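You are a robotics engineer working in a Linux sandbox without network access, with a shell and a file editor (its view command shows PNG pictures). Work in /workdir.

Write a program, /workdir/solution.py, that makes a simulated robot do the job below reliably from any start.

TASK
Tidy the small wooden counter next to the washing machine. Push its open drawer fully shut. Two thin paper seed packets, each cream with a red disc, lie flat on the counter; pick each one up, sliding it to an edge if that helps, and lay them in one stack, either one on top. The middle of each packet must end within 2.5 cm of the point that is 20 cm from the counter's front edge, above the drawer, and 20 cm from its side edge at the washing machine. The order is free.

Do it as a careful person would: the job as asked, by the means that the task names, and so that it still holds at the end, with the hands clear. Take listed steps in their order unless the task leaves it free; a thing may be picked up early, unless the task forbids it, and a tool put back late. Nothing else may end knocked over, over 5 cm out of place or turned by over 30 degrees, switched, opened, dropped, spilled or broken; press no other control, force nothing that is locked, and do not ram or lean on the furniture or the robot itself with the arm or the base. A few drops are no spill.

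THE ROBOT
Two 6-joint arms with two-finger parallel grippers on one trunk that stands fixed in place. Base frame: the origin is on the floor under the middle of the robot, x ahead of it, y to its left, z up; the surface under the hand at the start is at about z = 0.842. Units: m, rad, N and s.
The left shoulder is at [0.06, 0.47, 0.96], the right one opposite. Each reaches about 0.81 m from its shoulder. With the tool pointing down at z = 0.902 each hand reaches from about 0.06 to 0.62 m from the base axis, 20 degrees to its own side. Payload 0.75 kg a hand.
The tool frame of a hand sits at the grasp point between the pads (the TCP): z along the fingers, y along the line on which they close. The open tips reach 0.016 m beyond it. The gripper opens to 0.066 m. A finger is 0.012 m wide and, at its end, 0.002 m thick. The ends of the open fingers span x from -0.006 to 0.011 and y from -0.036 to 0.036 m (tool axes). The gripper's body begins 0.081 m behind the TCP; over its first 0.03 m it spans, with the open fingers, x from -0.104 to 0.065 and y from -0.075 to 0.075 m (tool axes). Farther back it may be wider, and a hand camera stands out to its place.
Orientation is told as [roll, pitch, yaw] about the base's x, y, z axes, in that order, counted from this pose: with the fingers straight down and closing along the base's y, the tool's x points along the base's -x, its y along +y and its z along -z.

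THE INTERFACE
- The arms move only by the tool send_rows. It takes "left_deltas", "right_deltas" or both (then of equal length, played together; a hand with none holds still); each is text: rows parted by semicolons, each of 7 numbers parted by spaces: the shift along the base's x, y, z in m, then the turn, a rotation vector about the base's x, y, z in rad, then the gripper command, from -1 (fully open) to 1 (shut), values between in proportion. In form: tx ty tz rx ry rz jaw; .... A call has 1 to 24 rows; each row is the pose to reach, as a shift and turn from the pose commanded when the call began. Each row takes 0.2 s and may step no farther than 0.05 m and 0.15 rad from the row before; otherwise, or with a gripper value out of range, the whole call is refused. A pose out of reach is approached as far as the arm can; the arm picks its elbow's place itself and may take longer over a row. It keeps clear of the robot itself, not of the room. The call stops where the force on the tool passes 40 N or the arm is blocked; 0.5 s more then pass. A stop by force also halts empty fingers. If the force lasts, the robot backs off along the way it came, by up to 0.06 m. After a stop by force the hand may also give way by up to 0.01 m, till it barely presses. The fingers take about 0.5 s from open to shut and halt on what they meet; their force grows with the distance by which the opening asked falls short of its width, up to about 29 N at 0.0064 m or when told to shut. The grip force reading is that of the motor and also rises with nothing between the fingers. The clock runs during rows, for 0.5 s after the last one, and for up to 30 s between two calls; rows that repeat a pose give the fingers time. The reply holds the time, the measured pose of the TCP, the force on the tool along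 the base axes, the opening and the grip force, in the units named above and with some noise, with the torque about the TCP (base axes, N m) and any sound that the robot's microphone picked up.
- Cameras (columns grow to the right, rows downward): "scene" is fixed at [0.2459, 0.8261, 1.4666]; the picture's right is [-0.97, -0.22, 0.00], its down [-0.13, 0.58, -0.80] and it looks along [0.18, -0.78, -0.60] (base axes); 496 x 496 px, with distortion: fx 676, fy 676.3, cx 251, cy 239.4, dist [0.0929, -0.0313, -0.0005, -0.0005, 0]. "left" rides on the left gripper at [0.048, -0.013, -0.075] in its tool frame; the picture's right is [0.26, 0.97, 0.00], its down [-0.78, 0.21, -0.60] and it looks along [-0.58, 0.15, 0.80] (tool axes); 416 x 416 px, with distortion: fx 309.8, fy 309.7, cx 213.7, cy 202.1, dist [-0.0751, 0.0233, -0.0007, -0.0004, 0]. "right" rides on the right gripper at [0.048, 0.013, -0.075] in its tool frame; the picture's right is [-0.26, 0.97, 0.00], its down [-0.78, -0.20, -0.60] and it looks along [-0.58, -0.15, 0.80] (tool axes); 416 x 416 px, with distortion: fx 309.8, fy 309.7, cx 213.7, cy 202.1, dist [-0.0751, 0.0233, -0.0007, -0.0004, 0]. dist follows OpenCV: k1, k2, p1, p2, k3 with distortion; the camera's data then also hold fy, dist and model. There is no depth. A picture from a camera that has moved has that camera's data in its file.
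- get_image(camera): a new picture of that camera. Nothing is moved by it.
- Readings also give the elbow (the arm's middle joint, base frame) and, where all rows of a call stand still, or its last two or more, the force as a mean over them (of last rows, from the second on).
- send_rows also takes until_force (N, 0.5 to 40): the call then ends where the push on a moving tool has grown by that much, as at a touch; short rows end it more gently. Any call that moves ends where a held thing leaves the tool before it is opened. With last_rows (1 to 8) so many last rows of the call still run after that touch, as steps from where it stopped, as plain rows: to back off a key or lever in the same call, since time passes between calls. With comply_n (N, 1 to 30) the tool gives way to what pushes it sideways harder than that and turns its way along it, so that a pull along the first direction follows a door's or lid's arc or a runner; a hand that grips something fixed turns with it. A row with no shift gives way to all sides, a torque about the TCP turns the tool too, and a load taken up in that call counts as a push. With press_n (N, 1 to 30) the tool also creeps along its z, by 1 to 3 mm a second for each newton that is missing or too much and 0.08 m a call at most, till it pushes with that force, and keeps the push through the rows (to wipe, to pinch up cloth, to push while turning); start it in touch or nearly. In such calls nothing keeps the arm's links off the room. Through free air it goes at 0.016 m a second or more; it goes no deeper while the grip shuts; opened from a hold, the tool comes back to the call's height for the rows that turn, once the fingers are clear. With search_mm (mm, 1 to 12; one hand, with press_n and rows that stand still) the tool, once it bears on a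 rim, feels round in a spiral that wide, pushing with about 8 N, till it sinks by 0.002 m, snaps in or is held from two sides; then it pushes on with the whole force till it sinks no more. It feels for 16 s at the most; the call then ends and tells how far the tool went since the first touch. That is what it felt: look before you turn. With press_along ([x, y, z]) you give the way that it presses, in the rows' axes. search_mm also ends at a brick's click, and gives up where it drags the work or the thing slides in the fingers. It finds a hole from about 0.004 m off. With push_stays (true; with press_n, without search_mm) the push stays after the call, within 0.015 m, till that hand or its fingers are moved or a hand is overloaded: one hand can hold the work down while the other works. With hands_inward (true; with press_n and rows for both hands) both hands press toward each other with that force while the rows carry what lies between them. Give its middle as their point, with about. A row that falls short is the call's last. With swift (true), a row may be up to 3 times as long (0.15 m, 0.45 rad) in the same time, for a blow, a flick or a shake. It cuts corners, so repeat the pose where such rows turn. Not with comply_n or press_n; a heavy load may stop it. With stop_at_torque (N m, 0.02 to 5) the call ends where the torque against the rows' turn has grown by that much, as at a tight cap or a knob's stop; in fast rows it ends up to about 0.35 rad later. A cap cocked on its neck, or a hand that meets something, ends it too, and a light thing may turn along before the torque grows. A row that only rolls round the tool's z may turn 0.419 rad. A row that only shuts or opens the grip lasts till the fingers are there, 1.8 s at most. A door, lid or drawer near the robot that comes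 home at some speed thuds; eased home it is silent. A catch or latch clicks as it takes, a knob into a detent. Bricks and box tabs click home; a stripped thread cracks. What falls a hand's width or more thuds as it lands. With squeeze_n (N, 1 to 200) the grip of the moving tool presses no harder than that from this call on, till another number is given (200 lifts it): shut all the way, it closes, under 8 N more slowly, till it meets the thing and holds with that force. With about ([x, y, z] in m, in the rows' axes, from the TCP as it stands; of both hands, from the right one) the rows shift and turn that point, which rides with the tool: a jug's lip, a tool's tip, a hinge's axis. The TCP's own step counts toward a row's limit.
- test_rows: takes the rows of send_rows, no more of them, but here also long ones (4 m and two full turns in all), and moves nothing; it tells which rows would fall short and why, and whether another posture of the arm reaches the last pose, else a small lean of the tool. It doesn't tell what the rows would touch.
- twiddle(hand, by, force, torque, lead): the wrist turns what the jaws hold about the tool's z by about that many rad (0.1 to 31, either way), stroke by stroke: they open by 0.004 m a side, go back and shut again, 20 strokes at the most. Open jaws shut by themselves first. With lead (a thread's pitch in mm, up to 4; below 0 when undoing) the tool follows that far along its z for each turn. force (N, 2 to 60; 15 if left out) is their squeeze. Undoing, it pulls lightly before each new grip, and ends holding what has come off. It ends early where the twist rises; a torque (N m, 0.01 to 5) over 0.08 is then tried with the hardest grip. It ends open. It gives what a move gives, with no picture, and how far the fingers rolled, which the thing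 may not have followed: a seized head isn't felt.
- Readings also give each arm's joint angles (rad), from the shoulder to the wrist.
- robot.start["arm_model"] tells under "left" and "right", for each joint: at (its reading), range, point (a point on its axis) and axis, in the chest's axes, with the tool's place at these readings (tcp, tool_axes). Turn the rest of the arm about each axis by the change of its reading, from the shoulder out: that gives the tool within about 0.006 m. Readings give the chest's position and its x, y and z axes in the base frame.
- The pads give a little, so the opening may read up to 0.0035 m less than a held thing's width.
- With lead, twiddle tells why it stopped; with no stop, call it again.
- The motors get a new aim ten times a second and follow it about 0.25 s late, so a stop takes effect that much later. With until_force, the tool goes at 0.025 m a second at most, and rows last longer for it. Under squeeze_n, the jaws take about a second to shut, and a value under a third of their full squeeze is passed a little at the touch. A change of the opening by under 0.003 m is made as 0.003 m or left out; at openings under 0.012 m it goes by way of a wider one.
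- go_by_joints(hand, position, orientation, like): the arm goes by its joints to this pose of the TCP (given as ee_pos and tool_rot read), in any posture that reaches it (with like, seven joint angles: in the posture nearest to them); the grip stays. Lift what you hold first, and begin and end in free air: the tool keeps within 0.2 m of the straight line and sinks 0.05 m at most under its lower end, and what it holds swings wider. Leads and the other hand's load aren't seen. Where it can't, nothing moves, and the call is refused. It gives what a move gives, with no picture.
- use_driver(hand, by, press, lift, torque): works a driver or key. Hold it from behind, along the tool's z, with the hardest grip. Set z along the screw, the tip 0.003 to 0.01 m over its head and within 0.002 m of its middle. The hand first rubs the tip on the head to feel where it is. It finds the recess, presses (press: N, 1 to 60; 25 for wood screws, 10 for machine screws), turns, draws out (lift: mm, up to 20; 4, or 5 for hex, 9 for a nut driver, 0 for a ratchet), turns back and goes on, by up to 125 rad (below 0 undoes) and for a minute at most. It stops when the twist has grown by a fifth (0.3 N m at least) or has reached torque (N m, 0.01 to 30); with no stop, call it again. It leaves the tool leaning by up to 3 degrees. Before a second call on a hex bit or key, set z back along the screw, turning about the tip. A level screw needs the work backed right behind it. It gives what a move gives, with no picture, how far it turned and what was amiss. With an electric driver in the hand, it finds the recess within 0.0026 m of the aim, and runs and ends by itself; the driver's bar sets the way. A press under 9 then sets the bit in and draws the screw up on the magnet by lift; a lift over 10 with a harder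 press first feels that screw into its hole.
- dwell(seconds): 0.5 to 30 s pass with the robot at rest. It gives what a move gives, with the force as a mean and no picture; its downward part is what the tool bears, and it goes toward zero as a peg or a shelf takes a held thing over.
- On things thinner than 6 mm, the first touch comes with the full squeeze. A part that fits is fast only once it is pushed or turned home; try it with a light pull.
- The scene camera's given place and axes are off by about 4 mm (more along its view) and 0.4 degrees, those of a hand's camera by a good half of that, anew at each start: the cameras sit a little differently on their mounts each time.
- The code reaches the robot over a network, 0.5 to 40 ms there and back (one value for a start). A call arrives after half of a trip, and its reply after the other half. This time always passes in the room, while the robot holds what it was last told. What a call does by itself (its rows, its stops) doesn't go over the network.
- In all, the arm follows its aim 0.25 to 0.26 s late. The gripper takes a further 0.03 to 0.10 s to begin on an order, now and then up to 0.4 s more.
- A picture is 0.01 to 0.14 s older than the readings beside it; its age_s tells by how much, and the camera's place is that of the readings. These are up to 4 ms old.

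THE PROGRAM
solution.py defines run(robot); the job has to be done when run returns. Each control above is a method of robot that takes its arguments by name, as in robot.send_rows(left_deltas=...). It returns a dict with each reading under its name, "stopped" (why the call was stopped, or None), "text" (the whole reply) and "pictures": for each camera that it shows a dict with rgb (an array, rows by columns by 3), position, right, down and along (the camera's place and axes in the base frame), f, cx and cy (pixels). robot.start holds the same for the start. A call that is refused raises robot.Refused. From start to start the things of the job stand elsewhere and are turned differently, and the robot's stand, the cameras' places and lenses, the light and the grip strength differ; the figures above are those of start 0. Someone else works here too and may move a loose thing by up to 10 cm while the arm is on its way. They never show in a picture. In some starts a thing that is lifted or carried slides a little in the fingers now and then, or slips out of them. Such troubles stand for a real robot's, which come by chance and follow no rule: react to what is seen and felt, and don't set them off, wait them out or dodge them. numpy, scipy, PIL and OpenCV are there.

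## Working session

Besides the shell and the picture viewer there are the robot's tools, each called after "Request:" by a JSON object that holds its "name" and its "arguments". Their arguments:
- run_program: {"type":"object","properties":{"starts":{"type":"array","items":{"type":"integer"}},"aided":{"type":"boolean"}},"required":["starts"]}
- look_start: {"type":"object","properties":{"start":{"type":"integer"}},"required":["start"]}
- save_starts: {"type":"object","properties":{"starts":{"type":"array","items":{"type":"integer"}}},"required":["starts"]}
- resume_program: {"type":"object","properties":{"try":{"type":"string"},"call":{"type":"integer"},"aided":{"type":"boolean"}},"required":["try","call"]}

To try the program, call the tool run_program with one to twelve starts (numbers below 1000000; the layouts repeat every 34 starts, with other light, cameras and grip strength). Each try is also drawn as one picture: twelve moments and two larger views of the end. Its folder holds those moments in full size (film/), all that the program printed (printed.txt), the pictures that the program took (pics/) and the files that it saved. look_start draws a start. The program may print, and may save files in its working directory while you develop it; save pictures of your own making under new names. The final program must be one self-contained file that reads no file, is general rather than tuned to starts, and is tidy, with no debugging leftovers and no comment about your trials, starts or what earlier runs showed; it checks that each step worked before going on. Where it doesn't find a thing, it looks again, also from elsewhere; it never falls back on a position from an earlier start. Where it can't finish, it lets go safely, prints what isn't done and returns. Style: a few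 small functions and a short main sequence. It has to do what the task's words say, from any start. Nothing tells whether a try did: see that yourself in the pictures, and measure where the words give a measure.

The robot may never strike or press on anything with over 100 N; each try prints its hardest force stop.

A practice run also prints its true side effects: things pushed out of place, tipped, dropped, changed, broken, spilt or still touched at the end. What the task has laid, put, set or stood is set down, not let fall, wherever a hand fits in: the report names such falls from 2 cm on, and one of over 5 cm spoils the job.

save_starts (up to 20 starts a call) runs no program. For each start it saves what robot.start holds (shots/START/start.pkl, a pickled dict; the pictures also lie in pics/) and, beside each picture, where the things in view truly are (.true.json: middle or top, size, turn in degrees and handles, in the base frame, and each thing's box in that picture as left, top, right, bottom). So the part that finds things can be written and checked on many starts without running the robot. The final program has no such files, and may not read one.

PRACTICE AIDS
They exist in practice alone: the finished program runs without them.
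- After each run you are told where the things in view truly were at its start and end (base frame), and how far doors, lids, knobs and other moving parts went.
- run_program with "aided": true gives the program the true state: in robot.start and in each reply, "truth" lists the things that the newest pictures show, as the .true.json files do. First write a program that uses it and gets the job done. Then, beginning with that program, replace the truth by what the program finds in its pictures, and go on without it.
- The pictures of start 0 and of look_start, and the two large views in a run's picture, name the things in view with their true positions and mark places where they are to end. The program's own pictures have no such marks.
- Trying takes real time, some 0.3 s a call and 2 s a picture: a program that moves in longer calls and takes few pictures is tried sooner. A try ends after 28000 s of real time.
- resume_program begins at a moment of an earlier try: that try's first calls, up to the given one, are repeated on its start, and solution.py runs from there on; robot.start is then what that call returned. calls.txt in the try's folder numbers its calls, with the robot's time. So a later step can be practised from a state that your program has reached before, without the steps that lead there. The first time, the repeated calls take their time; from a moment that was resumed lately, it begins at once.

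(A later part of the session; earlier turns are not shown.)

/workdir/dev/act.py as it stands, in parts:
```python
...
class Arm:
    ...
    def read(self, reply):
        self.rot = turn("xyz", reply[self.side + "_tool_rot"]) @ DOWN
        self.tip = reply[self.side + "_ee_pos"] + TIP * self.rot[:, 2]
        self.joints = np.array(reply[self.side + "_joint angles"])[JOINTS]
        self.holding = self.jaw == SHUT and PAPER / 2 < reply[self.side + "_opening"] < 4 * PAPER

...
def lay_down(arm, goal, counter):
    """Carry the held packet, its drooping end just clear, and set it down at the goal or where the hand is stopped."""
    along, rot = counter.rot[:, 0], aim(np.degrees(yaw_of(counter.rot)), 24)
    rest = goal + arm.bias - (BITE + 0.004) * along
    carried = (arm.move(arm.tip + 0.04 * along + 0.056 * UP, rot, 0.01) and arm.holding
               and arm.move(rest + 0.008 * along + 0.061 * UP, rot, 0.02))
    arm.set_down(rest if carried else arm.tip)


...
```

Request:
{"name": "run_program", "arguments": {"starts": [612248,19,20,22,23,25], "aided": true}}

```text
start 612248: the program ran to its end; ended at 182 s after 113 calls; force stops 1, the hardest at 52 N; side effects: none; picture: runs/028_start612248/film.png
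truly, at the start (base frame, m): soap cupboard drawer middle [0.47, -0.02, 0.735], slid to 0.12 (shut 0.0, open 0.336); seed packet middle [0.53, 0.23, 0.856], its own corners [[0.575, 0.199, 0.855], [0.576, 0.259, 0.855], [0.486, 0.261, 0.855], [0.485, 0.201, 0.855]], 100% lying open; folding top top [0.65, -0.02, 0.855], turned -90.0 degrees; seed packet middle [0.52, -0.01, 0.856], its own corners [[0.563, -0.042, 0.855], [0.567, 0.017, 0.855], [0.477, 0.022, 0.855], [0.473, -0.037, 0.855]], 100% lying open; laundry soap bar middle [0.371, 0.133, 0.724], turned -88.0 degrees; laundry soap bar middle [0.371, 0.231, 0.724], turned -88.0 degrees; laundry soap bar middle [0.369, 0.037, 0.724], turned -86.0 degrees; laundry soap bar middle [0.371, -0.059, 0.724], turned -94.0 degrees; washing machine start button middle [0.334, 0.395, 0.76], slid to -0.0 (shut 0.0, open 0.002); laundry soap bar middle [0.37, -0.155, 0.724], turned -86.0 degrees
truly, at the end (base frame, m): soap cupboard drawer middle [0.59, -0.02, 0.735], slid to 0.0 (shut 0.0, open 0.336); seed packet middle [0.617, 0.118, 0.856], its own corners [[0.662, 0.087, 0.855], [0.663, 0.147, 0.855], [0.573, 0.148, 0.855], [0.572, 0.088, 0.855]], 100% lying open; folding top top [0.65, -0.02, 0.855], turned -90.0 degrees; seed packet middle [0.619, 0.137, 0.856], its own corners [[0.663, 0.105, 0.856], [0.665, 0.165, 0.855], [0.575, 0.168, 0.855], [0.573, 0.108, 0.856]], 100% lying open
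truly, parts that move: soap cupboard drawer slides from 0 (shut) to 336 (open) mm: 120 at the start, -0 to 120 on the way, 0 at the end; washing machine start button slides from 0 (shut) to 2 (open) mm: -0 at the start, -0 to -0 on the way, -0 at the end; soap cupboard left door turns from 0 (shut) to 92 (open) degrees: 0 at the start, 0 to 0 on the way, 0 at the end; third peg jaw turns from 0 (shut) to 9 (open) degrees: -0 at the start, -0 to -0 on the way, -0 at the end; second peg jaw turns from 0 (shut) to 9 (open) degrees: -0 at the start, -0 to -0 on the way, -0 at the end; sixth peg jaw turns from 0 (shut) to 9 (open) degrees: -0 at the start, -0 to -0 on the way, -0 at the end; ninth peg jaw turns from 0 (shut) to 9 (open) degrees: -0 at the start, -0 to -0 on the way, -0 at the end; seventh peg jaw turns from 0 (shut) to 9 (open) degrees: -0 at the start, -0 to -0 on the way, -0 at the end
Not done: stacking the seed packets (enough).

start 19: the program ran to its end; ended at 158 s after 94 calls; force stops 1, the hardest at 40 N; side effects: none; picture: runs/028_start19/film.png
truly, at the start (base frame, m): soap cupboard drawer middle [0.47, -0.02, 0.735], slid to 0.12 (shut 0.0, open 0.336); seed packet middle [0.53, 0.23, 0.856], its own corners [[0.575, 0.199, 0.855], [0.575, 0.259, 0.855], [0.486, 0.261, 0.855], [0.485, 0.201, 0.855]], 100% lying open; folding top top [0.65, -0.02, 0.855], turned -90.0 degrees; seed packet middle [0.52, -0.01, 0.856], its own corners [[0.563, -0.042, 0.855], [0.567, 0.017, 0.855], [0.477, 0.023, 0.855], [0.473, -0.037, 0.855]], 100% lying open; second peg jaw middle [0.433, -0.218, 0.869], turned to -0.0 degrees (shut 0.0, open 9.0); wooden clothes peg middle [0.433, -0.216, 0.862], turned -110.0 degrees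; third peg jaw middle [0.465, -0.197, 0.869], turned to -0.0 degrees (shut 0.0, open 9.0); blue clothes peg middle [0.465, -0.199, 0.862], turned 79.0 degrees; sixth peg jaw middle [0.507, -0.21, 0.869], turned to -0.0 degrees (shut 0.0, open 9.0); seventh peg jaw middle [0.472, -0.25, 0.869], turned to -0.0 degrees (shut 0.0, open 9.0); red clothes peg middle [0.507, -0.212, 0.862], turned 104.0 degrees; wooden clothes peg middle [0.471, -0.252, 0.862], turned 57.0 degrees; ninth peg jaw middle [0.524, -0.207, 0.869], turned to -0.0 degrees (shut 0.0, open 9.0); peg basket middle [0.512, -0.23, 0.88], turned -87.0 degrees; wooden clothes peg middle [0.524, -0.205, 0.862], turned -77.0 degrees; fifth peg jaw middle [0.512, -0.271, 0.869], turned to -0.0 degrees (shut 0.0, open 9.0)
truly, at the end (base frame, m): soap cupboard drawer middle [0.59, -0.02, 0.735], slid to -0.0 (shut 0.0, open 0.336); seed packet middle [0.624, 0.125, 0.856], its own corners [[0.672, 0.101, 0.855], [0.665, 0.161, 0.855], [0.575, 0.15, 0.855], [0.583, 0.09, 0.855]], 100% lying open; folding top top [0.65, -0.02, 0.855], turned -90.0 degrees; seed packet middle [0.619, 0.126, 0.856], its own corners [[0.665, 0.099, 0.855], [0.662, 0.159, 0.856], [0.572, 0.153, 0.855], [0.576, 0.094, 0.856]], 100% lying open; second peg jaw middle [0.433, -0.218, 0.869], turned to -0.0 degrees (shut 0.0, open 9.0); third peg jaw middle [0.465, -0.197, 0.869], turned to -0.0 degrees (shut 0.0, open 9.0); seventh peg jaw middle [0.472, -0.25, 0.869], turned to -0.0 degrees (shut 0.0, open 9.0); wooden clothes peg middle [0.471, -0.252, 0.862], turned 57.0 degrees; sixth peg jaw middle [0.507, -0.21, 0.869], turned to -0.0 degrees (shut 0.0, open 9.0); peg basket middle [0.512, -0.23, 0.88], turned -87.0 degrees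; fifth peg jaw middle [0.512, -0.271, 0.869], turned to -0.0 degrees (shut 0.0, open 9.0); ninth peg jaw middle [0.524, -0.207, 0.869], turned to -0.0 degrees (shut 0.0, open 9.0); yellow clothes peg middle [0.514, -0.272, 0.862], turned 164.0 degrees; first peg jaw middle [0.557, -0.247, 0.869], turned to -0.0 degrees (shut 0.0, open 9.0); red clothes peg middle [0.558, -0.249, 0.862], turned 109.0 degrees; fourth peg jaw middle [0.567, -0.201, 0.869], turned to -0.0 degrees (shut 0.0, open 9.0)
truly, parts that move: soap cupboard drawer slides from 0 (shut) to 336 (open) mm: 120 at the start, -0 to 120 on the way, -0 at the end; second peg jaw turns from 0 (shut) to 9 (open) degrees: -0 at the start, -0 to -0 on the way, -0 at the end; third peg jaw turns from 0 (shut) to 9 (open) degrees: -0 at the start, -0 to -0 on the way, -0 at the end; sixth peg jaw turns from 0 (shut) to 9 (open) degrees: -0 at the start, -0 to -0 on the way, -0 at the end; seventh peg jaw turns from 0 (shut) to 9 (open) degrees: -0 at the start, -0 to -0 on the way, -0 at the end; ninth peg jaw turns from 0 (shut) to 9 (open) degrees: -0 at the start, -0 to -0 on the way, -0 at the end; fifth peg jaw turns from 0 (shut) to 9 (open) degrees: -0 at the start, -0 to -0 on the way, -0 at the end; washing machine start button slides from 0 (shut) to 2 (open) mm: -0 at the start, -0 to -0 on the way, -0 at the end
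Not done: stacking the seed packets (enough).

start 20: the program ran to its end; ended at 161 s after 95 calls; force stops 1, the hardest at 40 N; side effects: none; picture: runs/028_start20/film.png
truly, at the start (base frame, m): soap cupboard drawer middle [0.47, -0.02, 0.735], slid to 0.12 (shut 0.0, open 0.336); seed packet middle [0.53, 0.23, 0.856], its own corners [[0.575, 0.199, 0.855], [0.575, 0.259, 0.855], [0.486, 0.261, 0.855], [0.485, 0.201, 0.855]], 100% lying open; folding top top [0.65, -0.02, 0.855], turned -90.0 degrees; seed packet middle [0.52, -0.01, 0.856], its own corners [[0.563, -0.042, 0.855], [0.567, 0.017, 0.855], [0.477, 0.023, 0.855], [0.473, -0.037, 0.855]], 100% lying open; laundry soap bar middle [0.37, -0.155, 0.724], turned -86.0 degrees; laundry soap bar middle [0.371, -0.059, 0.724], turned -94.0 degrees; second peg jaw middle [0.593, -0.218, 0.869], turned to -0.0 degrees (shut 0.0, open 9.0); wooden clothes peg middle [0.593, -0.216, 0.862], turned -110.0 degrees; laundry soap bar middle [0.369, 0.037, 0.724], turned -86.0 degrees; third peg jaw middle [0.625, -0.197, 0.869], turned to -0.0 degrees (shut 0.0, open 9.0); blue clothes peg middle [0.625, -0.199, 0.862], turned 79.0 degrees; seventh peg jaw middle [0.632, -0.25, 0.869], turned to -0.0 degrees (shut 0.0, open 9.0); wooden clothes peg middle [0.631, -0.252, 0.862], turned 57.0 degrees; sixth peg jaw middle [0.667, -0.21, 0.869], turned to -0.0 degrees (shut 0.0, open 9.0); laundry soap bar middle [0.371, 0.133, 0.724], turned -87.0 degrees; red clothes peg middle [0.667, -0.212, 0.862], turned 104.0 degrees
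truly, at the end (base frame, m): soap cupboard drawer middle [0.59, -0.02, 0.735], slid to -0.0 (shut 0.0, open 0.336); seed packet middle [0.613, 0.117, 0.856], its own corners [[0.658, 0.087, 0.855], [0.658, 0.147, 0.855], [0.568, 0.147, 0.855], [0.568, 0.087, 0.855]], 100% lying open; folding top top [0.65, -0.02, 0.855], turned -90.0 degrees; seed packet middle [0.618, 0.119, 0.856], its own corners [[0.663, 0.09, 0.855], [0.663, 0.15, 0.855], [0.573, 0.149, 0.855], [0.573, 0.089, 0.856]], 100% lying open; second peg jaw middle [0.593, -0.218, 0.869], turned to -0.0 degrees (shut 0.0, open 9.0); wooden clothes peg middle [0.593, -0.216, 0.862], turned -110.0 degrees; third peg jaw middle [0.625, -0.197, 0.869], turned to -0.0 degrees (shut 0.0, open 9.0); blue clothes peg middle [0.625, -0.199, 0.862], turned 79.0 degrees; seventh peg jaw middle [0.632, -0.25, 0.869], turned to -0.0 degrees (shut 0.0, open 9.0)
truly, parts that move: soap cupboard drawer slides from 0 (shut) to 336 (open) mm: 120 at the start, -0 to 120 on the way, -0 at the end; second peg jaw turns from 0 (shut) to 9 (open) degrees: -0 at the start, -0 to -0 on the way, -0 at the end; third peg jaw turns from 0 (shut) to 9 (open) degrees: -0 at the start, -0 to -0 on the way, -0 at the end; seventh peg jaw turns from 0 (shut) to 9 (open) degrees: -0 at the start, -0 to -0 on the way, -0 at the end; sixth peg jaw turns from 0 (shut) to 9 (open) degrees: -0 at the start, -0 to -0 on the way, -0 at the end; washing machine start button slides from 0 (shut) to 2 (open) mm: -0 at the start, -0 to -0 on the way, -0 at the end; ninth peg jaw turns from 0 (shut) to 9 (open) degrees: -0 at the start, -0 to -0 on the way, -0 at the end; fourth peg jaw turns from 0 (shut) to 9 (open) degrees: -0 at the start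, -0 to -0 on the way, -0 at the end
Not done: stacking the seed packets (enough).

start 22: the program ran to its end; ended at 159 s after 94 calls; force stops 1, the hardest at 59 N; side effects: none; picture: runs/028_start22/film.png
truly, at the start (base frame, m): soap cupboard drawer middle [0.52, 0.03, 0.735], slid to 0.12 (shut 0.0, open 0.336); seed packet middle [0.58, 0.28, 0.856], its own corners [[0.625, 0.249, 0.855], [0.625, 0.309, 0.855], [0.536, 0.311, 0.855], [0.535, 0.251, 0.855]], 100% lying open; folding top top [0.7, 0.03, 0.855], turned -90.0 degrees; seed packet middle [0.57, 0.04, 0.856], its own corners [[0.613, 0.008, 0.855], [0.617, 0.067, 0.855], [0.527, 0.073, 0.855], [0.523, 0.013, 0.855]], 100% lying open; laundry soap bar middle [0.42, -0.105, 0.724], turned -86.0 degrees; laundry soap bar middle [0.421, -0.009, 0.724], turned -94.0 degrees; laundry soap bar middle [0.419, 0.087, 0.724], turned -86.0 degrees; second peg jaw middle [0.694, -0.168, 0.869], turned to -0.0 degrees (shut 0.0, open 9.0); laundry soap bar middle [0.421, 0.183, 0.724], turned -87.0 degrees; wooden clothes peg middle [0.694, -0.166, 0.862], turned -110.0 degrees; laundry soap bar middle [0.421, 0.281, 0.724], turned -88.0 degrees; third peg jaw middle [0.726, -0.147, 0.869], turned to -0.0 degrees (shut 0.0, open 9.0); blue clothes peg middle [0.726, -0.149, 0.862], turned 79.0 degrees; seventh peg jaw middle [0.733, -0.2, 0.869], turned to -0.0 degrees (shut 0.0, open 9.0); washing machine start button middle [0.384, 0.445, 0.76], slid to -0.0 (shut 0.0, open 0.002); wooden clothes peg middle [0.732, -0.202, 0.862], turned 57.0 degrees
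truly, at the end (base frame, m): soap cupboard drawer middle [0.64, 0.03, 0.735], slid to 0.0 (shut 0.0, open 0.336); seed packet middle [0.68, 0.176, 0.856], its own corners [[0.723, 0.143, 0.855], [0.727, 0.203, 0.855], [0.637, 0.208, 0.855], [0.634, 0.148, 0.855]], 100% lying open; folding top top [0.7, 0.03, 0.855], turned -90.0 degrees; seed packet middle [0.668, 0.176, 0.856], its own corners [[0.714, 0.147, 0.856], [0.713, 0.207, 0.856], [0.623, 0.206, 0.855], [0.624, 0.146, 0.855]], 100% lying open
truly, parts that move: soap cupboard drawer slides from 0 (shut) to 336 (open) mm: 120 at the start, -0 to 120 on the way, 0 at the end; second peg jaw turns from 0 (shut) to 9 (open) degrees: -0 at the start, -0 to -0 on the way, -0 at the end; third peg jaw turns from 0 (shut) to 9 (open) degrees: -0 at the start, -0 to -0 on the way, -0 at the end; seventh peg jaw turns from 0 (shut) to 9 (open) degrees: -0 at the start, -0 to -0 on the way, -0 at the end; washing machine start button slides from 0 (shut) to 2 (open) mm: -0 at the start, -0 to -0 on the way, -0 at the end; washing machine power button slides from 0 (shut) to 2 (open) mm: -0 at the start, -0 to -0 on the way, -0 at the end; soap cupboard left door turns from 0 (shut) to 92 (open) degrees: 0 at the start, 0 to 0 on the way, 0 at the end; sixth peg jaw turns from 0 (shut) to 9 (open) degrees: -0 at the start, -0 to -0 on the way, -0 at the end
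Not done: stacking the seed packets (enough).

start 23: the program ran to its end; ended at 162 s after 101 calls; force stops 1, the hardest at 40 N; side effects: none; picture: runs/028_start23/film.png
truly, at the start (base frame, m): soap cupboard drawer middle [0.47, -0.02, 0.735], slid to 0.12 (shut 0.0, open 0.336); seed packet middle [0.53, 0.23, 0.856], its own corners [[0.575, 0.199, 0.855], [0.576, 0.259, 0.855], [0.486, 0.261, 0.855], [0.485, 0.201, 0.855]], 100% lying open; folding top top [0.65, -0.02, 0.855], turned -90.0 degrees; seed packet middle [0.52, -0.01, 0.856], its own corners [[0.563, -0.042, 0.855], [0.567, 0.017, 0.855], [0.477, 0.022, 0.855], [0.473, -0.037, 0.855]], 100% lying open; laundry soap bar middle [0.371, 0.133, 0.724], turned -88.0 degrees; laundry soap bar middle [0.371, 0.231, 0.724], turned -88.0 degrees; laundry soap bar middle [0.37, -0.155, 0.724], turned -86.0 degrees; laundry soap bar middle [0.371, -0.059, 0.724], turned -94.0 degrees; laundry soap bar middle [0.369, 0.037, 0.724], turned -86.0 degrees; second peg jaw middle [0.627, -0.218, 0.869], turned to -0.0 degrees (shut 0.0, open 9.0); washing machine start button middle [0.334, 0.395, 0.76], slid to -0.0 (shut 0.0, open 0.002); third peg jaw middle [0.659, -0.197, 0.869], turned to -0.0 degrees (shut 0.0, open 9.0); blue clothes peg middle [0.659, -0.199, 0.862], turned 79.0 degrees; seventh peg jaw middle [0.666, -0.25, 0.869], turned to -0.0 degrees (shut 0.0, open 9.0); wooden clothes peg middle [0.665, -0.252, 0.862], turned 57.0 degrees; sixth peg jaw middle [0.701, -0.21, 0.869], turned to -0.0 degrees (shut 0.0, open 9.0)
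truly, at the end (base frame, m): soap cupboard drawer middle [0.59, -0.02, 0.735], slid to 0.0 (shut 0.0, open 0.336); seed packet middle [0.624, 0.119, 0.856], its own corners [[0.671, 0.094, 0.855], [0.665, 0.154, 0.855], [0.576, 0.145, 0.855], [0.582, 0.085, 0.855]], 100% lying open; folding top top [0.65, -0.02, 0.855], turned -90.0 degrees; seed packet middle [0.619, 0.121, 0.856], its own corners [[0.665, 0.092, 0.855], [0.663, 0.152, 0.856], [0.573, 0.149, 0.856], [0.575, 0.089, 0.855]], 100% lying open; second peg jaw middle [0.627, -0.218, 0.869], turned to -0.0 degrees (shut 0.0, open 9.0); third peg jaw middle [0.659, -0.197, 0.869], turned to -0.0 degrees (shut 0.0, open 9.0)
truly, parts that move: soap cupboard drawer slides from 0 (shut) to 336 (open) mm: 120 at the start, -0 to 120 on the way, 0 at the end; second peg jaw turns from 0 (shut) to 9 (open) degrees: -0 at the start, -0 to -0 on the way, -0 at the end; washing machine start button slides from 0 (shut) to 2 (open) mm: -0 at the start, -0 to -0 on the way, -0 at the end; third peg jaw turns from 0 (shut) to 9 (open) degrees: -0 at the start, -0 to -0 on the way, -0 at the end; seventh peg jaw turns from 0 (shut) to 9 (open) degrees: -0 at the start, -0 to -0 on the way, -0 at the end; sixth peg jaw turns from 0 (shut) to 9 (open) degrees: -0 at the start, -0 to -0 on the way, -0 at the end; ninth peg jaw turns from 0 (shut) to 9 (open) degrees: -0 at the start, -0 to -0 on the way, -0 at the end; fourth peg jaw turns from 0 (shut) to 9 (open) degrees: -0 at the start, -0 to -0 on the way, -0 at the end
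Not done: stacking the seed packets (enough).

start 25: the program ran to its end; ended at 156 s after 95 calls; force stops 1, the hardest at 40 N; side effects: none; picture: runs/028_start25/film.png
truly, at the start (base frame, m): soap cupboard drawer middle [0.52, 0.03, 0.735], slid to 0.12 (shut 0.0, open 0.336); seed packet middle [0.58, 0.28, 0.856], its own corners [[0.625, 0.249, 0.855], [0.626, 0.309, 0.855], [0.536, 0.311, 0.855], [0.535, 0.251, 0.855]], 100% lying open; folding top top [0.7, 0.03, 0.855], turned -90.0 degrees; seed packet middle [0.57, 0.04, 0.856], its own corners [[0.613, 0.008, 0.855], [0.617, 0.067, 0.855], [0.527, 0.072, 0.855], [0.523, 0.013, 0.855]], 100% lying open; laundry soap bar middle [0.42, -0.105, 0.724], turned -86.0 degrees; laundry soap bar middle [0.421, -0.009, 0.724], turned -94.0 degrees; second peg jaw middle [0.601, -0.064, 0.869], turned to -0.0 degrees (shut 0.0, open 9.0); wooden clothes peg middle [0.601, -0.062, 0.862], turned -110.0 degrees; laundry soap bar middle [0.419, 0.087, 0.724], turned -86.0 degrees; third peg jaw middle [0.633, -0.043, 0.869], turned to -0.0 degrees (shut 0.0, open 9.0); blue clothes peg middle [0.633, -0.045, 0.862], turned 79.0 degrees; seventh peg jaw middle [0.64, -0.096, 0.869], turned to -0.0 degrees (shut 0.0, open 9.0); wooden clothes peg middle [0.639, -0.098, 0.862], turned 57.0 degrees; laundry soap bar middle [0.421, 0.183, 0.724], turned -88.0 degrees; laundry soap bar middle [0.421, 0.281, 0.724], turned -88.0 degrees; sixth peg jaw middle [0.675, -0.056, 0.869], turned to -0.0 degrees (shut 0.0, open 9.0)
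truly, at the end (base frame, m): soap cupboard drawer middle [0.64, 0.03, 0.735], slid to -0.0 (shut 0.0, open 0.336); seed packet middle [0.671, 0.169, 0.856], its own corners [[0.718, 0.142, 0.855], [0.714, 0.202, 0.855], [0.624, 0.196, 0.855], [0.628, 0.136, 0.855]], 100% lying open; folding top top [0.7, 0.03, 0.855], turned -90.0 degrees; seed packet middle [0.668, 0.165, 0.856], its own corners [[0.715, 0.138, 0.855], [0.71, 0.198, 0.856], [0.621, 0.191, 0.855], [0.625, 0.131, 0.855]], 100% lying open; washing machine start button middle [0.384, 0.445, 0.76], slid to -0.0 (shut 0.0, open 0.002); second peg jaw middle [0.601, -0.064, 0.869], turned to -0.0 degrees (shut 0.0, open 9.0); wooden clothes peg middle [0.601, -0.062, 0.862], turned -110.0 degrees; washing machine power button middle [0.384, 0.55, 0.76], slid to -0.0 (shut 0.0, open 0.002); seventh peg jaw middle [0.64, -0.096, 0.869], turned to -0.0 degrees (shut 0.0, open 9.0); wooden clothes peg middle [0.639, -0.098, 0.862], turned 57.0 degrees; third peg jaw middle [0.633, -0.043, 0.869], turned to -0.0 degrees (shut 0.0, open 9.0); blue clothes peg middle [0.633, -0.045, 0.862], turned 79.0 degrees
truly, parts that move: soap cupboard drawer slides from 0 (shut) to 336 (open) mm: 120 at the start, -0 to 120 on the way, -0 at the end; second peg jaw turns from 0 (shut) to 9 (open) degrees: -0 at the start, -0 to -0 on the way, -0 at the end; third peg jaw turns from 0 (shut) to 9 (open) degrees: -0 at the start, -0 to -0 on the way, -0 at the end; seventh peg jaw turns from 0 (shut) to 9 (open) degrees: -0 at the start, -0 to -0 on the way, -0 at the end; sixth peg jaw turns from 0 (shut) to 9 (open) degrees: -0 at the start, -0 to -0 on the way, -0 at the end; washing machine start button slides from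 0 (shut) to 2 (open) mm: -0 at the start, -0 to -0 on the way, -0 at the end; washing machine power button slides from 0 (shut) to 2 (open) mm: -0 at the start, -0 to -0 on the way, -0 at the end; soap cupboard left door turns from 0 (shut) to 92 (open) degrees: 0 at the start, 0 to 0 on the way, 0 at the end
Not done: stacking the seed packets (enough).
```

```bash
cd /workdir && cat > dev/clear.py <<'EOF'
import re,glob,sys,ast
for f in sorted(glob.glob(f'runs/{sys.argv[1]}_*/log.txt')):
    L=open(f).read().split('\n'); out=[]
    for i,l in enumerate(L):
        if re.search(r'lay_down:\d+>_spy',l) and i+1<len(L):
            pk=re.findall(r'(\[[^]]*\]) z=(\[[^]]*\])',L[i+1])
            pk=[(ast.literal_eval(a),ast.literal_eval(b)) for a,b in pk]
            if pk:
                c,z=max(pk,key=lambda p:p[0][2])
                out.append(f"low {round((min(z)-.855)*1000):2d} mid {round((c[2]-.856)*1000):2d} |")
    print(f.split('/')[1].ljust(18),*out)
EOF
python3 dev/clear.py 028; python3 dev/clear.py 025
```

```text
028_start19        low 13 mid 39 | low 23 mid 51 | low  7 mid 33 | low 31 mid 57 |
028_start20        low 15 mid 43 | low 16 mid 44 | low 13 mid 41 | low 23 mid 51 |
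028_start22        low 19 mid 47 | low 18 mid 46 | low 15 mid 43 | low 22 mid 49 |
028_start23        low 17 mid 44 | low 20 mid 47 | low 11 mid 38 | low 30 mid 55 |
028_start25        low 11 mid 39 | low 18 mid 47 | low 13 mid 39 | low 29 mid 54 |
028_start612248    low 12 mid 43 | low  7 mid 39 | low  6 mid 36 | low 17 mid 47 |
025_start612248    low  2 mid 30 | low  6 mid 34 | low  0 mid 27 | low 10 mid 41 |
```

```bash
cd /workdir && sed -i 's/rest + 0.008 \* along + 0.061 \* UP/rest + 0.008 * along + 0.056 * UP/' dev/act.py && cat dev/vis.py dev/act.py > solution.py && cp solution.py dev/final_v4.py && diff dev/final_v3.py solution.py; python3 -m py_compile solution.py; python3 -c "
for l in (19,20,22,23,25,26,28,29,31,32,0,4): print(l+34*(21000+l*97), end=', ')"
```

```text
542c542
<     """Carry the held packet low over the worktop and set it down at the goal, or where the hand is stopped."""
---
>     """Carry the held packet, its drooping end just clear, and set it down at the goal or where the hand is stopped."""
545c545
<     carried = (arm.move(arm.tip + 0.035 * along + 0.042 * UP, rot, 0.01) and arm.holding
---
>     carried = (arm.move(arm.tip + 0.04 * along + 0.056 * UP, rot, 0.01) and arm.holding
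776681, 779980, 786578, 789877, 796475, 799774, 806372, 809671, 816269, 819568, 714000, 727196, 
```

Request:
{"name": "run_program", "arguments": {"starts": [776681,779980,786578,789877,796475,799774,806372,809671,816269,819568,714000,727196]}}

```text
start 776681: the program ran to its end; ended at 146 s after 74 calls; force stops 1, the hardest at 40 N; side effects: none; picture: runs/029_start776681/film.png
truly, at the start (base frame, m): soap cupboard drawer middle [0.47, -0.02, 0.735], slid to 0.12 (shut 0.0, open 0.336); seed packet middle [0.53, 0.23, 0.856], its own corners [[0.575, 0.199, 0.855], [0.576, 0.259, 0.855], [0.486, 0.261, 0.855], [0.485, 0.201, 0.855]], 100% lying open; folding top top [0.65, -0.02, 0.855], turned -90.0 degrees; seed packet middle [0.52, -0.01, 0.856], its own corners [[0.563, -0.042, 0.855], [0.567, 0.017, 0.855], [0.477, 0.022, 0.855], [0.473, -0.037, 0.855]], 100% lying open; second peg jaw middle [0.433, -0.218, 0.869], turned to -0.0 degrees (shut 0.0, open 9.0); wooden clothes peg middle [0.433, -0.216, 0.862], turned -110.0 degrees; third peg jaw middle [0.465, -0.197, 0.869], turned to -0.0 degrees (shut 0.0, open 9.0); blue clothes peg middle [0.465, -0.199, 0.862], turned 79.0 degrees; seventh peg jaw middle [0.472, -0.25, 0.869], turned to -0.0 degrees (shut 0.0, open 9.0); wooden clothes peg middle [0.471, -0.252, 0.862], turned 57.0 degrees; sixth peg jaw middle [0.507, -0.21, 0.869], turned to -0.0 degrees (shut 0.0, open 9.0); red clothes peg middle [0.507, -0.213, 0.862], turned 104.0 degrees; peg basket middle [0.512, -0.23, 0.88], turned -87.0 degrees; ninth peg jaw middle [0.524, -0.207, 0.869], turned to -0.0 degrees (shut 0.0, open 9.0); wooden clothes peg middle [0.524, -0.205, 0.862], turned -77.0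 degrees; laundry soap bar middle [0.371, -0.059, 0.724], turned -94.0 degrees
truly, at the end (base frame, m): soap cupboard drawer middle [0.59, -0.02, 0.735], slid to -0.0 (shut 0.0, open 0.336); seed packet middle [0.62, 0.126, 0.856], its own corners [[0.668, 0.102, 0.855], [0.661, 0.161, 0.855], [0.572, 0.151, 0.855], [0.579, 0.091, 0.855]], 100% lying open; folding top top [0.65, -0.02, 0.855], turned -90.0 degrees; seed packet middle [0.615, 0.126, 0.856], its own corners [[0.662, 0.099, 0.855], [0.658, 0.159, 0.856], [0.568, 0.153, 0.855], [0.572, 0.093, 0.855]], 100% lying open; second peg jaw middle [0.433, -0.218, 0.869], turned to -0.0 degrees (shut 0.0, open 9.0); third peg jaw middle [0.465, -0.197, 0.869], turned to -0.0 degrees (shut 0.0, open 9.0); seventh peg jaw middle [0.472, -0.25, 0.869], turned to -0.0 degrees (shut 0.0, open 9.0); wooden clothes peg middle [0.471, -0.252, 0.862], turned 57.0 degrees; sixth peg jaw middle [0.507, -0.21, 0.869], turned to -0.0 degrees (shut 0.0, open 9.0); peg basket middle [0.512, -0.23, 0.88], turned -87.0 degrees; washing machine start button middle [0.334, 0.395, 0.76], slid to -0.0 (shut 0.0, open 0.002); fifth peg jaw middle [0.512, -0.271, 0.869], turned to -0.0 degrees (shut 0.0, open 9.0); yellow clothes peg middle [0.514, -0.272, 0.862], turned 164.0 degrees; ninth peg jaw middle [0.524, -0.207, 0.869], turned to -0.0 degrees (shut 0.0, open 9.0); first peg jaw middle [0.557, -0.247, 0.869], turned to -0.0 degrees (shut 0.0, open 9.0); fourth peg jaw middle [0.567, -0.201, 0.869], turned to -0.0 degrees (shut 0.0, open 9.0)
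truly, parts that move: soap cupboard drawer slides from 0 (shut) to 336 (open) mm: 120 at the start, -0 to 120 on the way, -0 at the end; second peg jaw turns from 0 (shut) to 9 (open) degrees: -0 at the start, -0 to -0 on the way, -0 at the end; third peg jaw turns from 0 (shut) to 9 (open) degrees: -0 at the start, -0 to -0 on the way, -0 at the end; seventh peg jaw turns from 0 (shut) to 9 (open) degrees: -0 at the start, -0 to -0 on the way, -0 at the end; sixth peg jaw turns from 0 (shut) to 9 (open) degrees: -0 at the start, -0 to -0 on the way, -0 at the end; ninth peg jaw turns from 0 (shut) to 9 (open) degrees: -0 at the start, -0 to -0 on the way, -0 at the end; fifth peg jaw turns from 0 (shut) to 9 (open) degrees: -0 at the start, -0 to -0 on the way, -0 at the end; washing machine start button slides from 0 (shut) to 2 (open) mm: -0 at the start, -0 to -0 on the way, -0 at the end
Done: the drawer is shut and the seed packets lie stacked at the goal.

start 779980: the program ran to its end; ended at 158 s after 81 calls; force stops 1, the hardest at 40 N; side effects: none; picture: runs/029_start779980/film.png
truly, at the start (base frame, m): soap cupboard drawer middle [0.47, -0.02, 0.735], slid to 0.12 (shut 0.0, open 0.336); seed packet middle [0.53, 0.23, 0.856], its own corners [[0.575, 0.199, 0.855], [0.576, 0.259, 0.855], [0.486, 0.261, 0.855], [0.485, 0.201, 0.855]], 100% lying open; folding top top [0.65, -0.02, 0.855], turned -90.0 degrees; seed packet middle [0.52, -0.01, 0.856], its own corners [[0.563, -0.042, 0.855], [0.567, 0.017, 0.855], [0.477, 0.022, 0.855], [0.473, -0.037, 0.855]], 100% lying open; laundry soap bar middle [0.37, -0.155, 0.724], turned -86.0 degrees; laundry soap bar middle [0.371, -0.059, 0.724], turned -94.0 degrees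; second peg jaw middle [0.593, -0.218, 0.869], turned to -0.0 degrees (shut 0.0, open 9.0); wooden clothes peg middle [0.593, -0.216, 0.862], turned -110.0 degrees; third peg jaw middle [0.625, -0.197, 0.869], turned to -0.0 degrees (shut 0.0, open 9.0); blue clothes peg middle [0.625, -0.199, 0.862], turned 79.0 degrees; laundry soap bar middle [0.369, 0.037, 0.724], turned -86.0 degrees; seventh peg jaw middle [0.632, -0.25, 0.869], turned to -0.0 degrees (shut 0.0, open 9.0); wooden clothes peg middle [0.631, -0.252, 0.862], turned 57.0 degrees; laundry soap bar middle [0.371, 0.133, 0.724], turned -88.0 degrees; sixth peg jaw middle [0.667, -0.21, 0.869], turned to -0.0 degrees (shut 0.0, open 9.0); red clothes peg middle [0.667, -0.213, 0.862], turned 104.0 degrees
truly, at the end (base frame, m): soap cupboard drawer middle [0.59, -0.02, 0.735], slid to 0.0 (shut 0.0, open 0.336); seed packet middle [0.617, 0.122, 0.856], its own corners [[0.663, 0.093, 0.855], [0.661, 0.153, 0.855], [0.572, 0.151, 0.855], [0.573, 0.091, 0.855]], 100% lying open; folding top top [0.65, -0.02, 0.855], turned -90.0 degrees; seed packet middle [0.619, 0.121, 0.856], its own corners [[0.664, 0.091, 0.855], [0.664, 0.151, 0.855], [0.574, 0.151, 0.856], [0.574, 0.092, 0.856]], 100% lying open; second peg jaw middle [0.593, -0.218, 0.869], turned to -0.0 degrees (shut 0.0, open 9.0); wooden clothes peg middle [0.593, -0.216, 0.862], turned -110.0 degrees; third peg jaw middle [0.625, -0.197, 0.869], turned to -0.0 degrees (shut 0.0, open 9.0); seventh peg jaw middle [0.632, -0.25, 0.869], turned to -0.0 degrees (shut 0.0, open 9.0); wooden clothes peg middle [0.631, -0.252, 0.862], turned 57.0 degrees; sixth peg jaw middle [0.667, -0.21, 0.869], turned to -0.0 degrees (shut 0.0, open 9.0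)
truly, parts that move: soap cupboard drawer slides from 0 (shut) to 336 (open) mm: 120 at the start, -0 to 120 on the way, 0 at the end; second peg jaw turns from 0 (shut) to 9 (open) degrees: -0 at the start, -0 to -0 on the way, -0 at the end; third peg jaw turns from 0 (shut) to 9 (open) degrees: -0 at the start, -0 to -0 on the way, -0 at the end; seventh peg jaw turns from 0 (shut) to 9 (open) degrees: -0 at the start, -0 to -0 on the way, -0 at the end; sixth peg jaw turns from 0 (shut) to 9 (open) degrees: -0 at the start, -0 to -0 on the way, -0 at the end; washing machine start button slides from 0 (shut) to 2 (open) mm: -0 at the start, -0 to -0 on the way, -0 at the end; ninth peg jaw turns from 0 (shut) to 9 (open) degrees: -0 at the start, -0 to -0 on the way, -0 at the end; fourth peg jaw turns from 0 (shut) to 9 (open) degrees: -0 at the start, -0 to -0 on the way, -0 at the end
Done: the drawer is shut and the seed packets lie stacked at the goal.

start 786578: the program ran to its end; ended at 152 s after 77 calls; force stops 1, the hardest at 46 N; side effects: none; picture: runs/029_start786578/film.png
truly, at the start (base frame, m): soap cupboard drawer middle [0.52, 0.03, 0.735], slid to 0.12 (shut 0.0, open 0.336); seed packet middle [0.58, 0.28, 0.856], its own corners [[0.625, 0.249, 0.855], [0.626, 0.309, 0.855], [0.536, 0.311, 0.855], [0.535, 0.251, 0.855]], 100% lying open; folding top top [0.7, 0.03, 0.855], turned -90.0 degrees; seed packet middle [0.57, 0.04, 0.856], its own corners [[0.613, 0.008, 0.855], [0.617, 0.067, 0.855], [0.527, 0.072, 0.855], [0.523, 0.013, 0.855]], 100% lying open; laundry soap bar middle [0.42, -0.105, 0.724], turned -86.0 degrees; laundry soap bar middle [0.421, -0.009, 0.724], turned -94.0 degrees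; laundry soap bar middle [0.419, 0.087, 0.724], turned -86.0 degrees; second peg jaw middle [0.694, -0.168, 0.869], turned to -0.0 degrees (shut 0.0, open 9.0); laundry soap bar middle [0.421, 0.183, 0.724], turned -88.0 degrees; wooden clothes peg middle [0.694, -0.166, 0.862], turned -110.0 degrees; third peg jaw middle [0.726, -0.147, 0.869], turned to -0.0 degrees (shut 0.0, open 9.0); blue clothes peg middle [0.726, -0.149, 0.862], turned 79.0 degrees; laundry soap bar middle [0.421, 0.281, 0.724], turned -88.0 degrees; seventh peg jaw middle [0.733, -0.2, 0.869], turned to -0.0 degrees (shut 0.0, open 9.0); wooden clothes peg middle [0.732, -0.202, 0.862], turned 57.0 degrees
truly, at the end (base frame, m): soap cupboard drawer middle [0.64, 0.03, 0.735], slid to 0.0 (shut 0.0, open 0.336); seed packet middle [0.668, 0.172, 0.856], its own corners [[0.714, 0.143, 0.855], [0.713, 0.203, 0.855], [0.623, 0.201, 0.855], [0.624, 0.141, 0.855]], 100% lying open; folding top top [0.7, 0.03, 0.855], turned -90.0 degrees; seed packet middle [0.665, 0.171, 0.856], its own corners [[0.709, 0.141, 0.855], [0.71, 0.2, 0.856], [0.62, 0.202, 0.855], [0.619, 0.142, 0.855]], 100% lying open
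truly, parts that move: soap cupboard drawer slides from 0 (shut) to 336 (open) mm: 120 at the start, -0 to 120 on the way, 0 at the end; second peg jaw turns from 0 (shut) to 9 (open) degrees: -0 at the start, -0 to -0 on the way, -0 at the end; third peg jaw turns from 0 (shut) to 9 (open) degrees: -0 at the start, -0 to -0 on the way, -0 at the end; seventh peg jaw turns from 0 (shut) to 9 (open) degrees: -0 at the start, -0 to -0 on the way, -0 at the end; washing machine start button slides from 0 (shut) to 2 (open) mm: -0 at the start, -0 to -0 on the way, -0 at the end; washing machine power button slides from 0 (shut) to 2 (open) mm: -0 at the start, -0 to -0 on the way, -0 at the end; sixth peg jaw turns from 0 (shut) to 9 (open) degrees: -0 at the start, -0 to -0 on the way, -0 at the end; ninth peg jaw turns from 0 (shut) to 9 (open) degrees: -0 at the start, -0 to -0 on the way, -0 at the end
Done: the drawer is shut and the seed packets lie stacked at the goal.

start 789877: the program ran to its end; ended at 152 s after 79 calls; force stops 1, the hardest at 40 N; side effects: none; picture: runs/029_start789877/film.png
truly, at the start (base frame, m): soap cupboard drawer middle [0.47, -0.02, 0.735], slid to 0.12 (shut 0.0, open 0.336); seed packet middle [0.53, 0.23, 0.856], its own corners [[0.575, 0.199, 0.855], [0.575, 0.259, 0.855], [0.486, 0.261, 0.855], [0.485, 0.201, 0.855]], 100% lying open; folding top top [0.65, -0.02, 0.855], turned -90.0 degrees; seed packet middle [0.52, -0.01, 0.856], its own corners [[0.563, -0.042, 0.855], [0.567, 0.017, 0.855], [0.477, 0.023, 0.855], [0.473, -0.037, 0.855]], 100% lying open; laundry soap bar middle [0.371, 0.133, 0.724], turned -87.0 degrees; laundry soap bar middle [0.37, -0.155, 0.724], turned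 -86.0 degrees; laundry soap bar middle [0.371, -0.059, 0.724], turned -94.0 degrees; laundry soap bar middle [0.371, 0.231, 0.724], turned -88.0 degrees; laundry soap bar middle [0.369, 0.037, 0.724], turned -86.0 degrees; second peg jaw middle [0.627, -0.218, 0.869], turned to -0.0 degrees (shut 0.0, open 9.0); wooden clothes peg middle [0.627, -0.216, 0.862], turned -110.0 degrees; washing machine start button middle [0.334, 0.395, 0.76], slid to -0.0 (shut 0.0, open 0.002); third peg jaw middle [0.659, -0.197, 0.869], turned to -0.0 degrees (shut 0.0, open 9.0); blue clothes peg middle [0.659, -0.199, 0.862], turned 79.0 degrees; seventh peg jaw middle [0.666, -0.25, 0.869], turned to -0.0 degrees (shut 0.0, open 9.0); wooden clothes peg middle [0.665, -0.252, 0.862], turned 57.0 degrees
truly, at the end (base frame, m): soap cupboard drawer middle [0.59, -0.02, 0.735], slid to -0.0 (shut 0.0, open 0.336); seed packet middle [0.619, 0.118, 0.856], its own corners [[0.665, 0.09, 0.855], [0.663, 0.15, 0.855], [0.573, 0.147, 0.855], [0.575, 0.087, 0.855]], 100% lying open; folding top top [0.65, -0.02, 0.855], turned -90.0 degrees; seed packet middle [0.618, 0.118, 0.856], its own corners [[0.664, 0.089, 0.855], [0.663, 0.149, 0.855], [0.573, 0.148, 0.855], [0.574, 0.088, 0.855]], 100% lying open; second peg jaw middle [0.627, -0.218, 0.869], turned to -0.0 degrees (shut 0.0, open 9.0); wooden clothes peg middle [0.627, -0.216, 0.862], turned -110.0 degrees; third peg jaw middle [0.659, -0.197, 0.869], turned to -0.0 degrees (shut 0.0, open 9.0); blue clothes peg middle [0.659, -0.199, 0.862], turned 79.0 degrees
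truly, parts that move: soap cupboard drawer slides from 0 (shut) to 336 (open) mm: 120 at the start, -0 to 120 on the way, -0 at the end; second peg jaw turns from 0 (shut) to 9 (open) degrees: -0 at the start, -0 to -0 on the way, -0 at the end; washing machine start button slides from 0 (shut) to 2 (open) mm: -0 at the start, -0 to -0 on the way, -0 at the end; third peg jaw turns from 0 (shut) to 9 (open) degrees: -0 at the start, -0 to -0 on the way, -0 at the end; seventh peg jaw turns from 0 (shut) to 9 (open) degrees: -0 at the start, -0 to -0 on the way, -0 at the end; sixth peg jaw turns from 0 (shut) to 9 (open) degrees: -0 at the start, -0 to -0 on the way, -0 at the end; ninth peg jaw turns from 0 (shut) to 9 (open) degrees: -0 at the start, -0 to -0 on the way, -0 at the end
Done: the drawer is shut and the seed packets lie stacked at the goal.

start 796475: the program ran to its end; ended at 160 s after 84 calls; force stops 1, the hardest at 40 N; side effects: none; picture: runs/029_start796475/film.png
truly, at the start (base frame, m): soap cupboard drawer middle [0.52, 0.03, 0.735], slid to 0.12 (shut 0.0, open 0.336); seed packet middle [0.58, 0.28, 0.856], its own corners [[0.625, 0.249, 0.855], [0.625, 0.309, 0.855], [0.536, 0.311, 0.855], [0.535, 0.251, 0.855]], 100% lying open; folding top top [0.7, 0.03, 0.855], turned -90.0 degrees; seed packet middle [0.57, 0.04, 0.856], its own corners [[0.613, 0.008, 0.855], [0.617, 0.067, 0.855], [0.527, 0.073, 0.855], [0.523, 0.013, 0.855]], 100% lying open; laundry soap bar middle [0.42, -0.105, 0.724], turned -86.0 degrees; laundry soap bar middle [0.421, -0.009, 0.724], turned -94.0 degrees; seventh peg jaw middle [0.64, -0.096, 0.869], turned to -0.0 degrees (shut 0.0, open 9.0); third peg jaw middle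 [0.633, -0.043, 0.869], turned to -0.0 degrees (shut 0.0, open 9.0); wooden clothes peg middle [0.639, -0.098, 0.862], turned 57.0 degrees; blue clothes peg middle [0.633, -0.045, 0.862], turned 79.0 degrees; laundry soap bar middle [0.421, 0.183, 0.724], turned -87.0 degrees; laundry soap bar middle [0.421, 0.281, 0.724], turned -88.0 degrees; laundry soap bar middle [0.419, 0.087, 0.724], turned -86.0 degrees; sixth peg jaw middle [0.675, -0.056, 0.869], turned to -0.0 degrees (shut 0.0, open 9.0); fifth peg jaw middle [0.68, -0.117, 0.869], turned to -0.0 degrees (shut 0.0, open 9.0); red clothes peg middle [0.675, -0.058, 0.862], turned 104.0 degrees
truly, at the end (base frame, m): soap cupboard drawer middle [0.64, 0.03, 0.735], slid to -0.0 (shut 0.0, open 0.336); folding top top [0.7, 0.03, 0.855], turned -90.0 degrees; seed packet middle [0.666, 0.168, 0.856], its own corners [[0.713, 0.141, 0.855], [0.709, 0.201, 0.855], [0.62, 0.195, 0.855], [0.623, 0.136, 0.855]], 100% lying open; washing machine start button middle [0.384, 0.445, 0.76], slid to -0.0 (shut 0.0, open 0.002); second peg jaw middle [0.601, -0.064, 0.869], turned to -0.0 degrees (shut 0.0, open 9.0); seventh peg jaw middle [0.64, -0.096, 0.869], turned to -0.0 degrees (shut 0.0, open 9.0); wooden clothes peg middle [0.639, -0.098, 0.862], turned 57.0 degrees; washing machine power button middle [0.384, 0.55, 0.76], slid to -0.0 (shut 0.0, open 0.002); third peg jaw middle [0.633, -0.043, 0.869], turned to -0.0 degrees (shut 0.0, open 9.0)
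truly, parts that move: soap cupboard drawer slides from 0 (shut) to 336 (open) mm: 120 at the start, -0 to 120 on the way, -0 at the end; seventh peg jaw turns from 0 (shut) to 9 (open) degrees: -0 at the start, -0 to -0 on the way, -0 at the end; third peg jaw turns from 0 (shut) to 9 (open) degrees: -0 at the start, -0 to -0 on the way, -0 at the end; sixth peg jaw turns from 0 (shut) to 9 (open) degrees: -0 at the start, -0 to -0 on the way, -0 at the end; fifth peg jaw turns from 0 (shut) to 9 (open) degrees: -0 at the start, -0 to -0 on the way, -0 at the end; washing machine start button slides from 0 (shut) to 2 (open) mm: -0 at the start, -0 to -0 on the way, -0 at the end; washing machine power button slides from 0 (shut) to 2 (open) mm: -0 at the start, -0 to -0 on the way, -0 at the end; second peg jaw turns from 0 (shut) to 9 (open) degrees: -0 at the start, -0 to -0 on the way, -0 at the end
Done: the drawer is shut and the seed packets lie stacked at the goal.

start 799774: the program ran to its end; ended at 154 s after 82 calls; force stops 1, the hardest at 40 N; side effects: none; picture: runs/029_start799774/film.png
truly, at the start (base frame, m): soap cupboard drawer middle [0.47, -0.02, 0.735], slid to 0.12 (shut 0.0, open 0.336); seed packet middle [0.53, 0.23, 0.856], its own corners [[0.575, 0.199, 0.855], [0.575, 0.259, 0.855], [0.486, 0.261, 0.855], [0.485, 0.201, 0.855]], 100% lying open; folding top top [0.65, -0.02, 0.855], turned -90.0 degrees; seed packet middle [0.52, -0.01, 0.856], its own corners [[0.563, -0.042, 0.855], [0.567, 0.017, 0.855], [0.477, 0.023, 0.855], [0.473, -0.037, 0.855]], 100% lying open; second peg jaw middle [0.551, -0.184, 0.869], turned to -0.0 degrees (shut 0.0, open 9.0); wooden clothes peg middle [0.551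, -0.182, 0.862], turned -110.0 degrees; laundry soap bar middle [0.371, 0.231, 0.724], turned -88.0 degrees; third peg jaw middle [0.583, -0.163, 0.869], turned to -0.0 degrees (shut 0.0, open 9.0); laundry soap bar middle [0.371, 0.133, 0.724], turned -87.0 degrees; blue clothes peg middle [0.583, -0.165, 0.862], turned 79.0 degrees; laundry soap bar middle [0.37, -0.155, 0.724], turned -86.0 degrees; laundry soap bar middle [0.371, -0.059, 0.724], turned -94.0 degrees; seventh peg jaw middle [0.59, -0.216, 0.869], turned to -0.0 degrees (shut 0.0, open 9.0); wooden clothes peg middle [0.589, -0.218, 0.862], turned 57.0 degrees; sixth peg jaw middle [0.625, -0.176, 0.869], turned to -0.0 degrees (shut 0.0, open 9.0); laundry soap bar middle [0.369, 0.037, 0.724], turned -86.0 degrees
truly, at the end (base frame, m): soap cupboard drawer middle [0.59, -0.02, 0.735], slid to -0.0 (shut 0.0, open 0.336); seed packet middle [0.625, 0.117, 0.856], its own corners [[0.672, 0.092, 0.855], [0.666, 0.152, 0.855], [0.577, 0.143, 0.855], [0.583, 0.083, 0.855]], 100% lying open; folding top top [0.65, -0.02, 0.855], turned -90.0 degrees; seed packet middle [0.619, 0.12, 0.856], its own corners [[0.665, 0.091, 0.855], [0.664, 0.151, 0.855], [0.574, 0.15, 0.856], [0.575, 0.09, 0.856]], 100% lying open; second peg jaw middle [0.551, -0.184, 0.869], turned to -0.0 degrees (shut 0.0, open 9.0); wooden clothes peg middle [0.551, -0.182, 0.862], turned -110.0 degrees; third peg jaw middle [0.583, -0.163, 0.869], turned to -0.0 degrees (shut 0.0, open 9.0); blue clothes peg middle [0.583, -0.165, 0.862], turned 79.0 degrees; seventh peg jaw middle [0.59, -0.216, 0.869], turned to -0.0 degrees (shut 0.0, open 9.0); wooden clothes peg middle [0.589, -0.218, 0.862], turned 57.0 degrees; sixth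 peg jaw middle [0.625, -0.176, 0.869], turned to -0.0 degrees (shut 0.0, open 9.0); red clothes peg middle [0.625, -0.178, 0.862], turned 104.0 degrees; peg basket middle [0.63, -0.196, 0.88], turned -87.0 degrees; fifth peg jaw middle [0.63, -0.237, 0.869], turned to -0.0 degrees (shut 0.0, open 9.0); yellow clothes peg middle [0.632, -0.238, 0.862], turned 164.0 degrees; ninth peg jaw middle [0.642, -0.173, 0.869], turned to -0.0 degrees (shut 0.0, open 9.0)
truly, parts that move: soap cupboard drawer slides from 0 (shut) to 336 (open) mm: 120 at the start, -0 to 120 on the way, -0 at the end; second peg jaw turns from 0 (shut) to 9 (open) degrees: -0 at the start, -0 to -0 on the way, -0 at the end; third peg jaw turns from 0 (shut) to 9 (open) degrees: -0 at the start, -0 to -0 on the way, -0 at the end; seventh peg jaw turns from 0 (shut) to 9 (open) degrees: -0 at the start, -0 to -0 on the way, -0 at the end; sixth peg jaw turns from 0 (shut) to 9 (open) degrees: -0 at the start, -0 to -0 on the way, -0 at the end; ninth peg jaw turns from 0 (shut) to 9 (open) degrees: -0 at the start, -0 to -0 on the way, -0 at the end; fourth peg jaw turns from 0 (shut) to 9 (open) degrees: -0 at the start, -0 to -0 on the way, -0 at the end; fifth peg jaw turns from 0 (shut) to 9 (open) degrees: -0 at the start, -0 to -0 on the way, -0 at the end
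Done: the drawer is shut and the seed packets lie stacked at the goal.

start 806372: the program ran to its end; ended at 154 s after 81 calls; force stops 1, the hardest at 44 N; side effects: none; picture: runs/029_start806372/film.png
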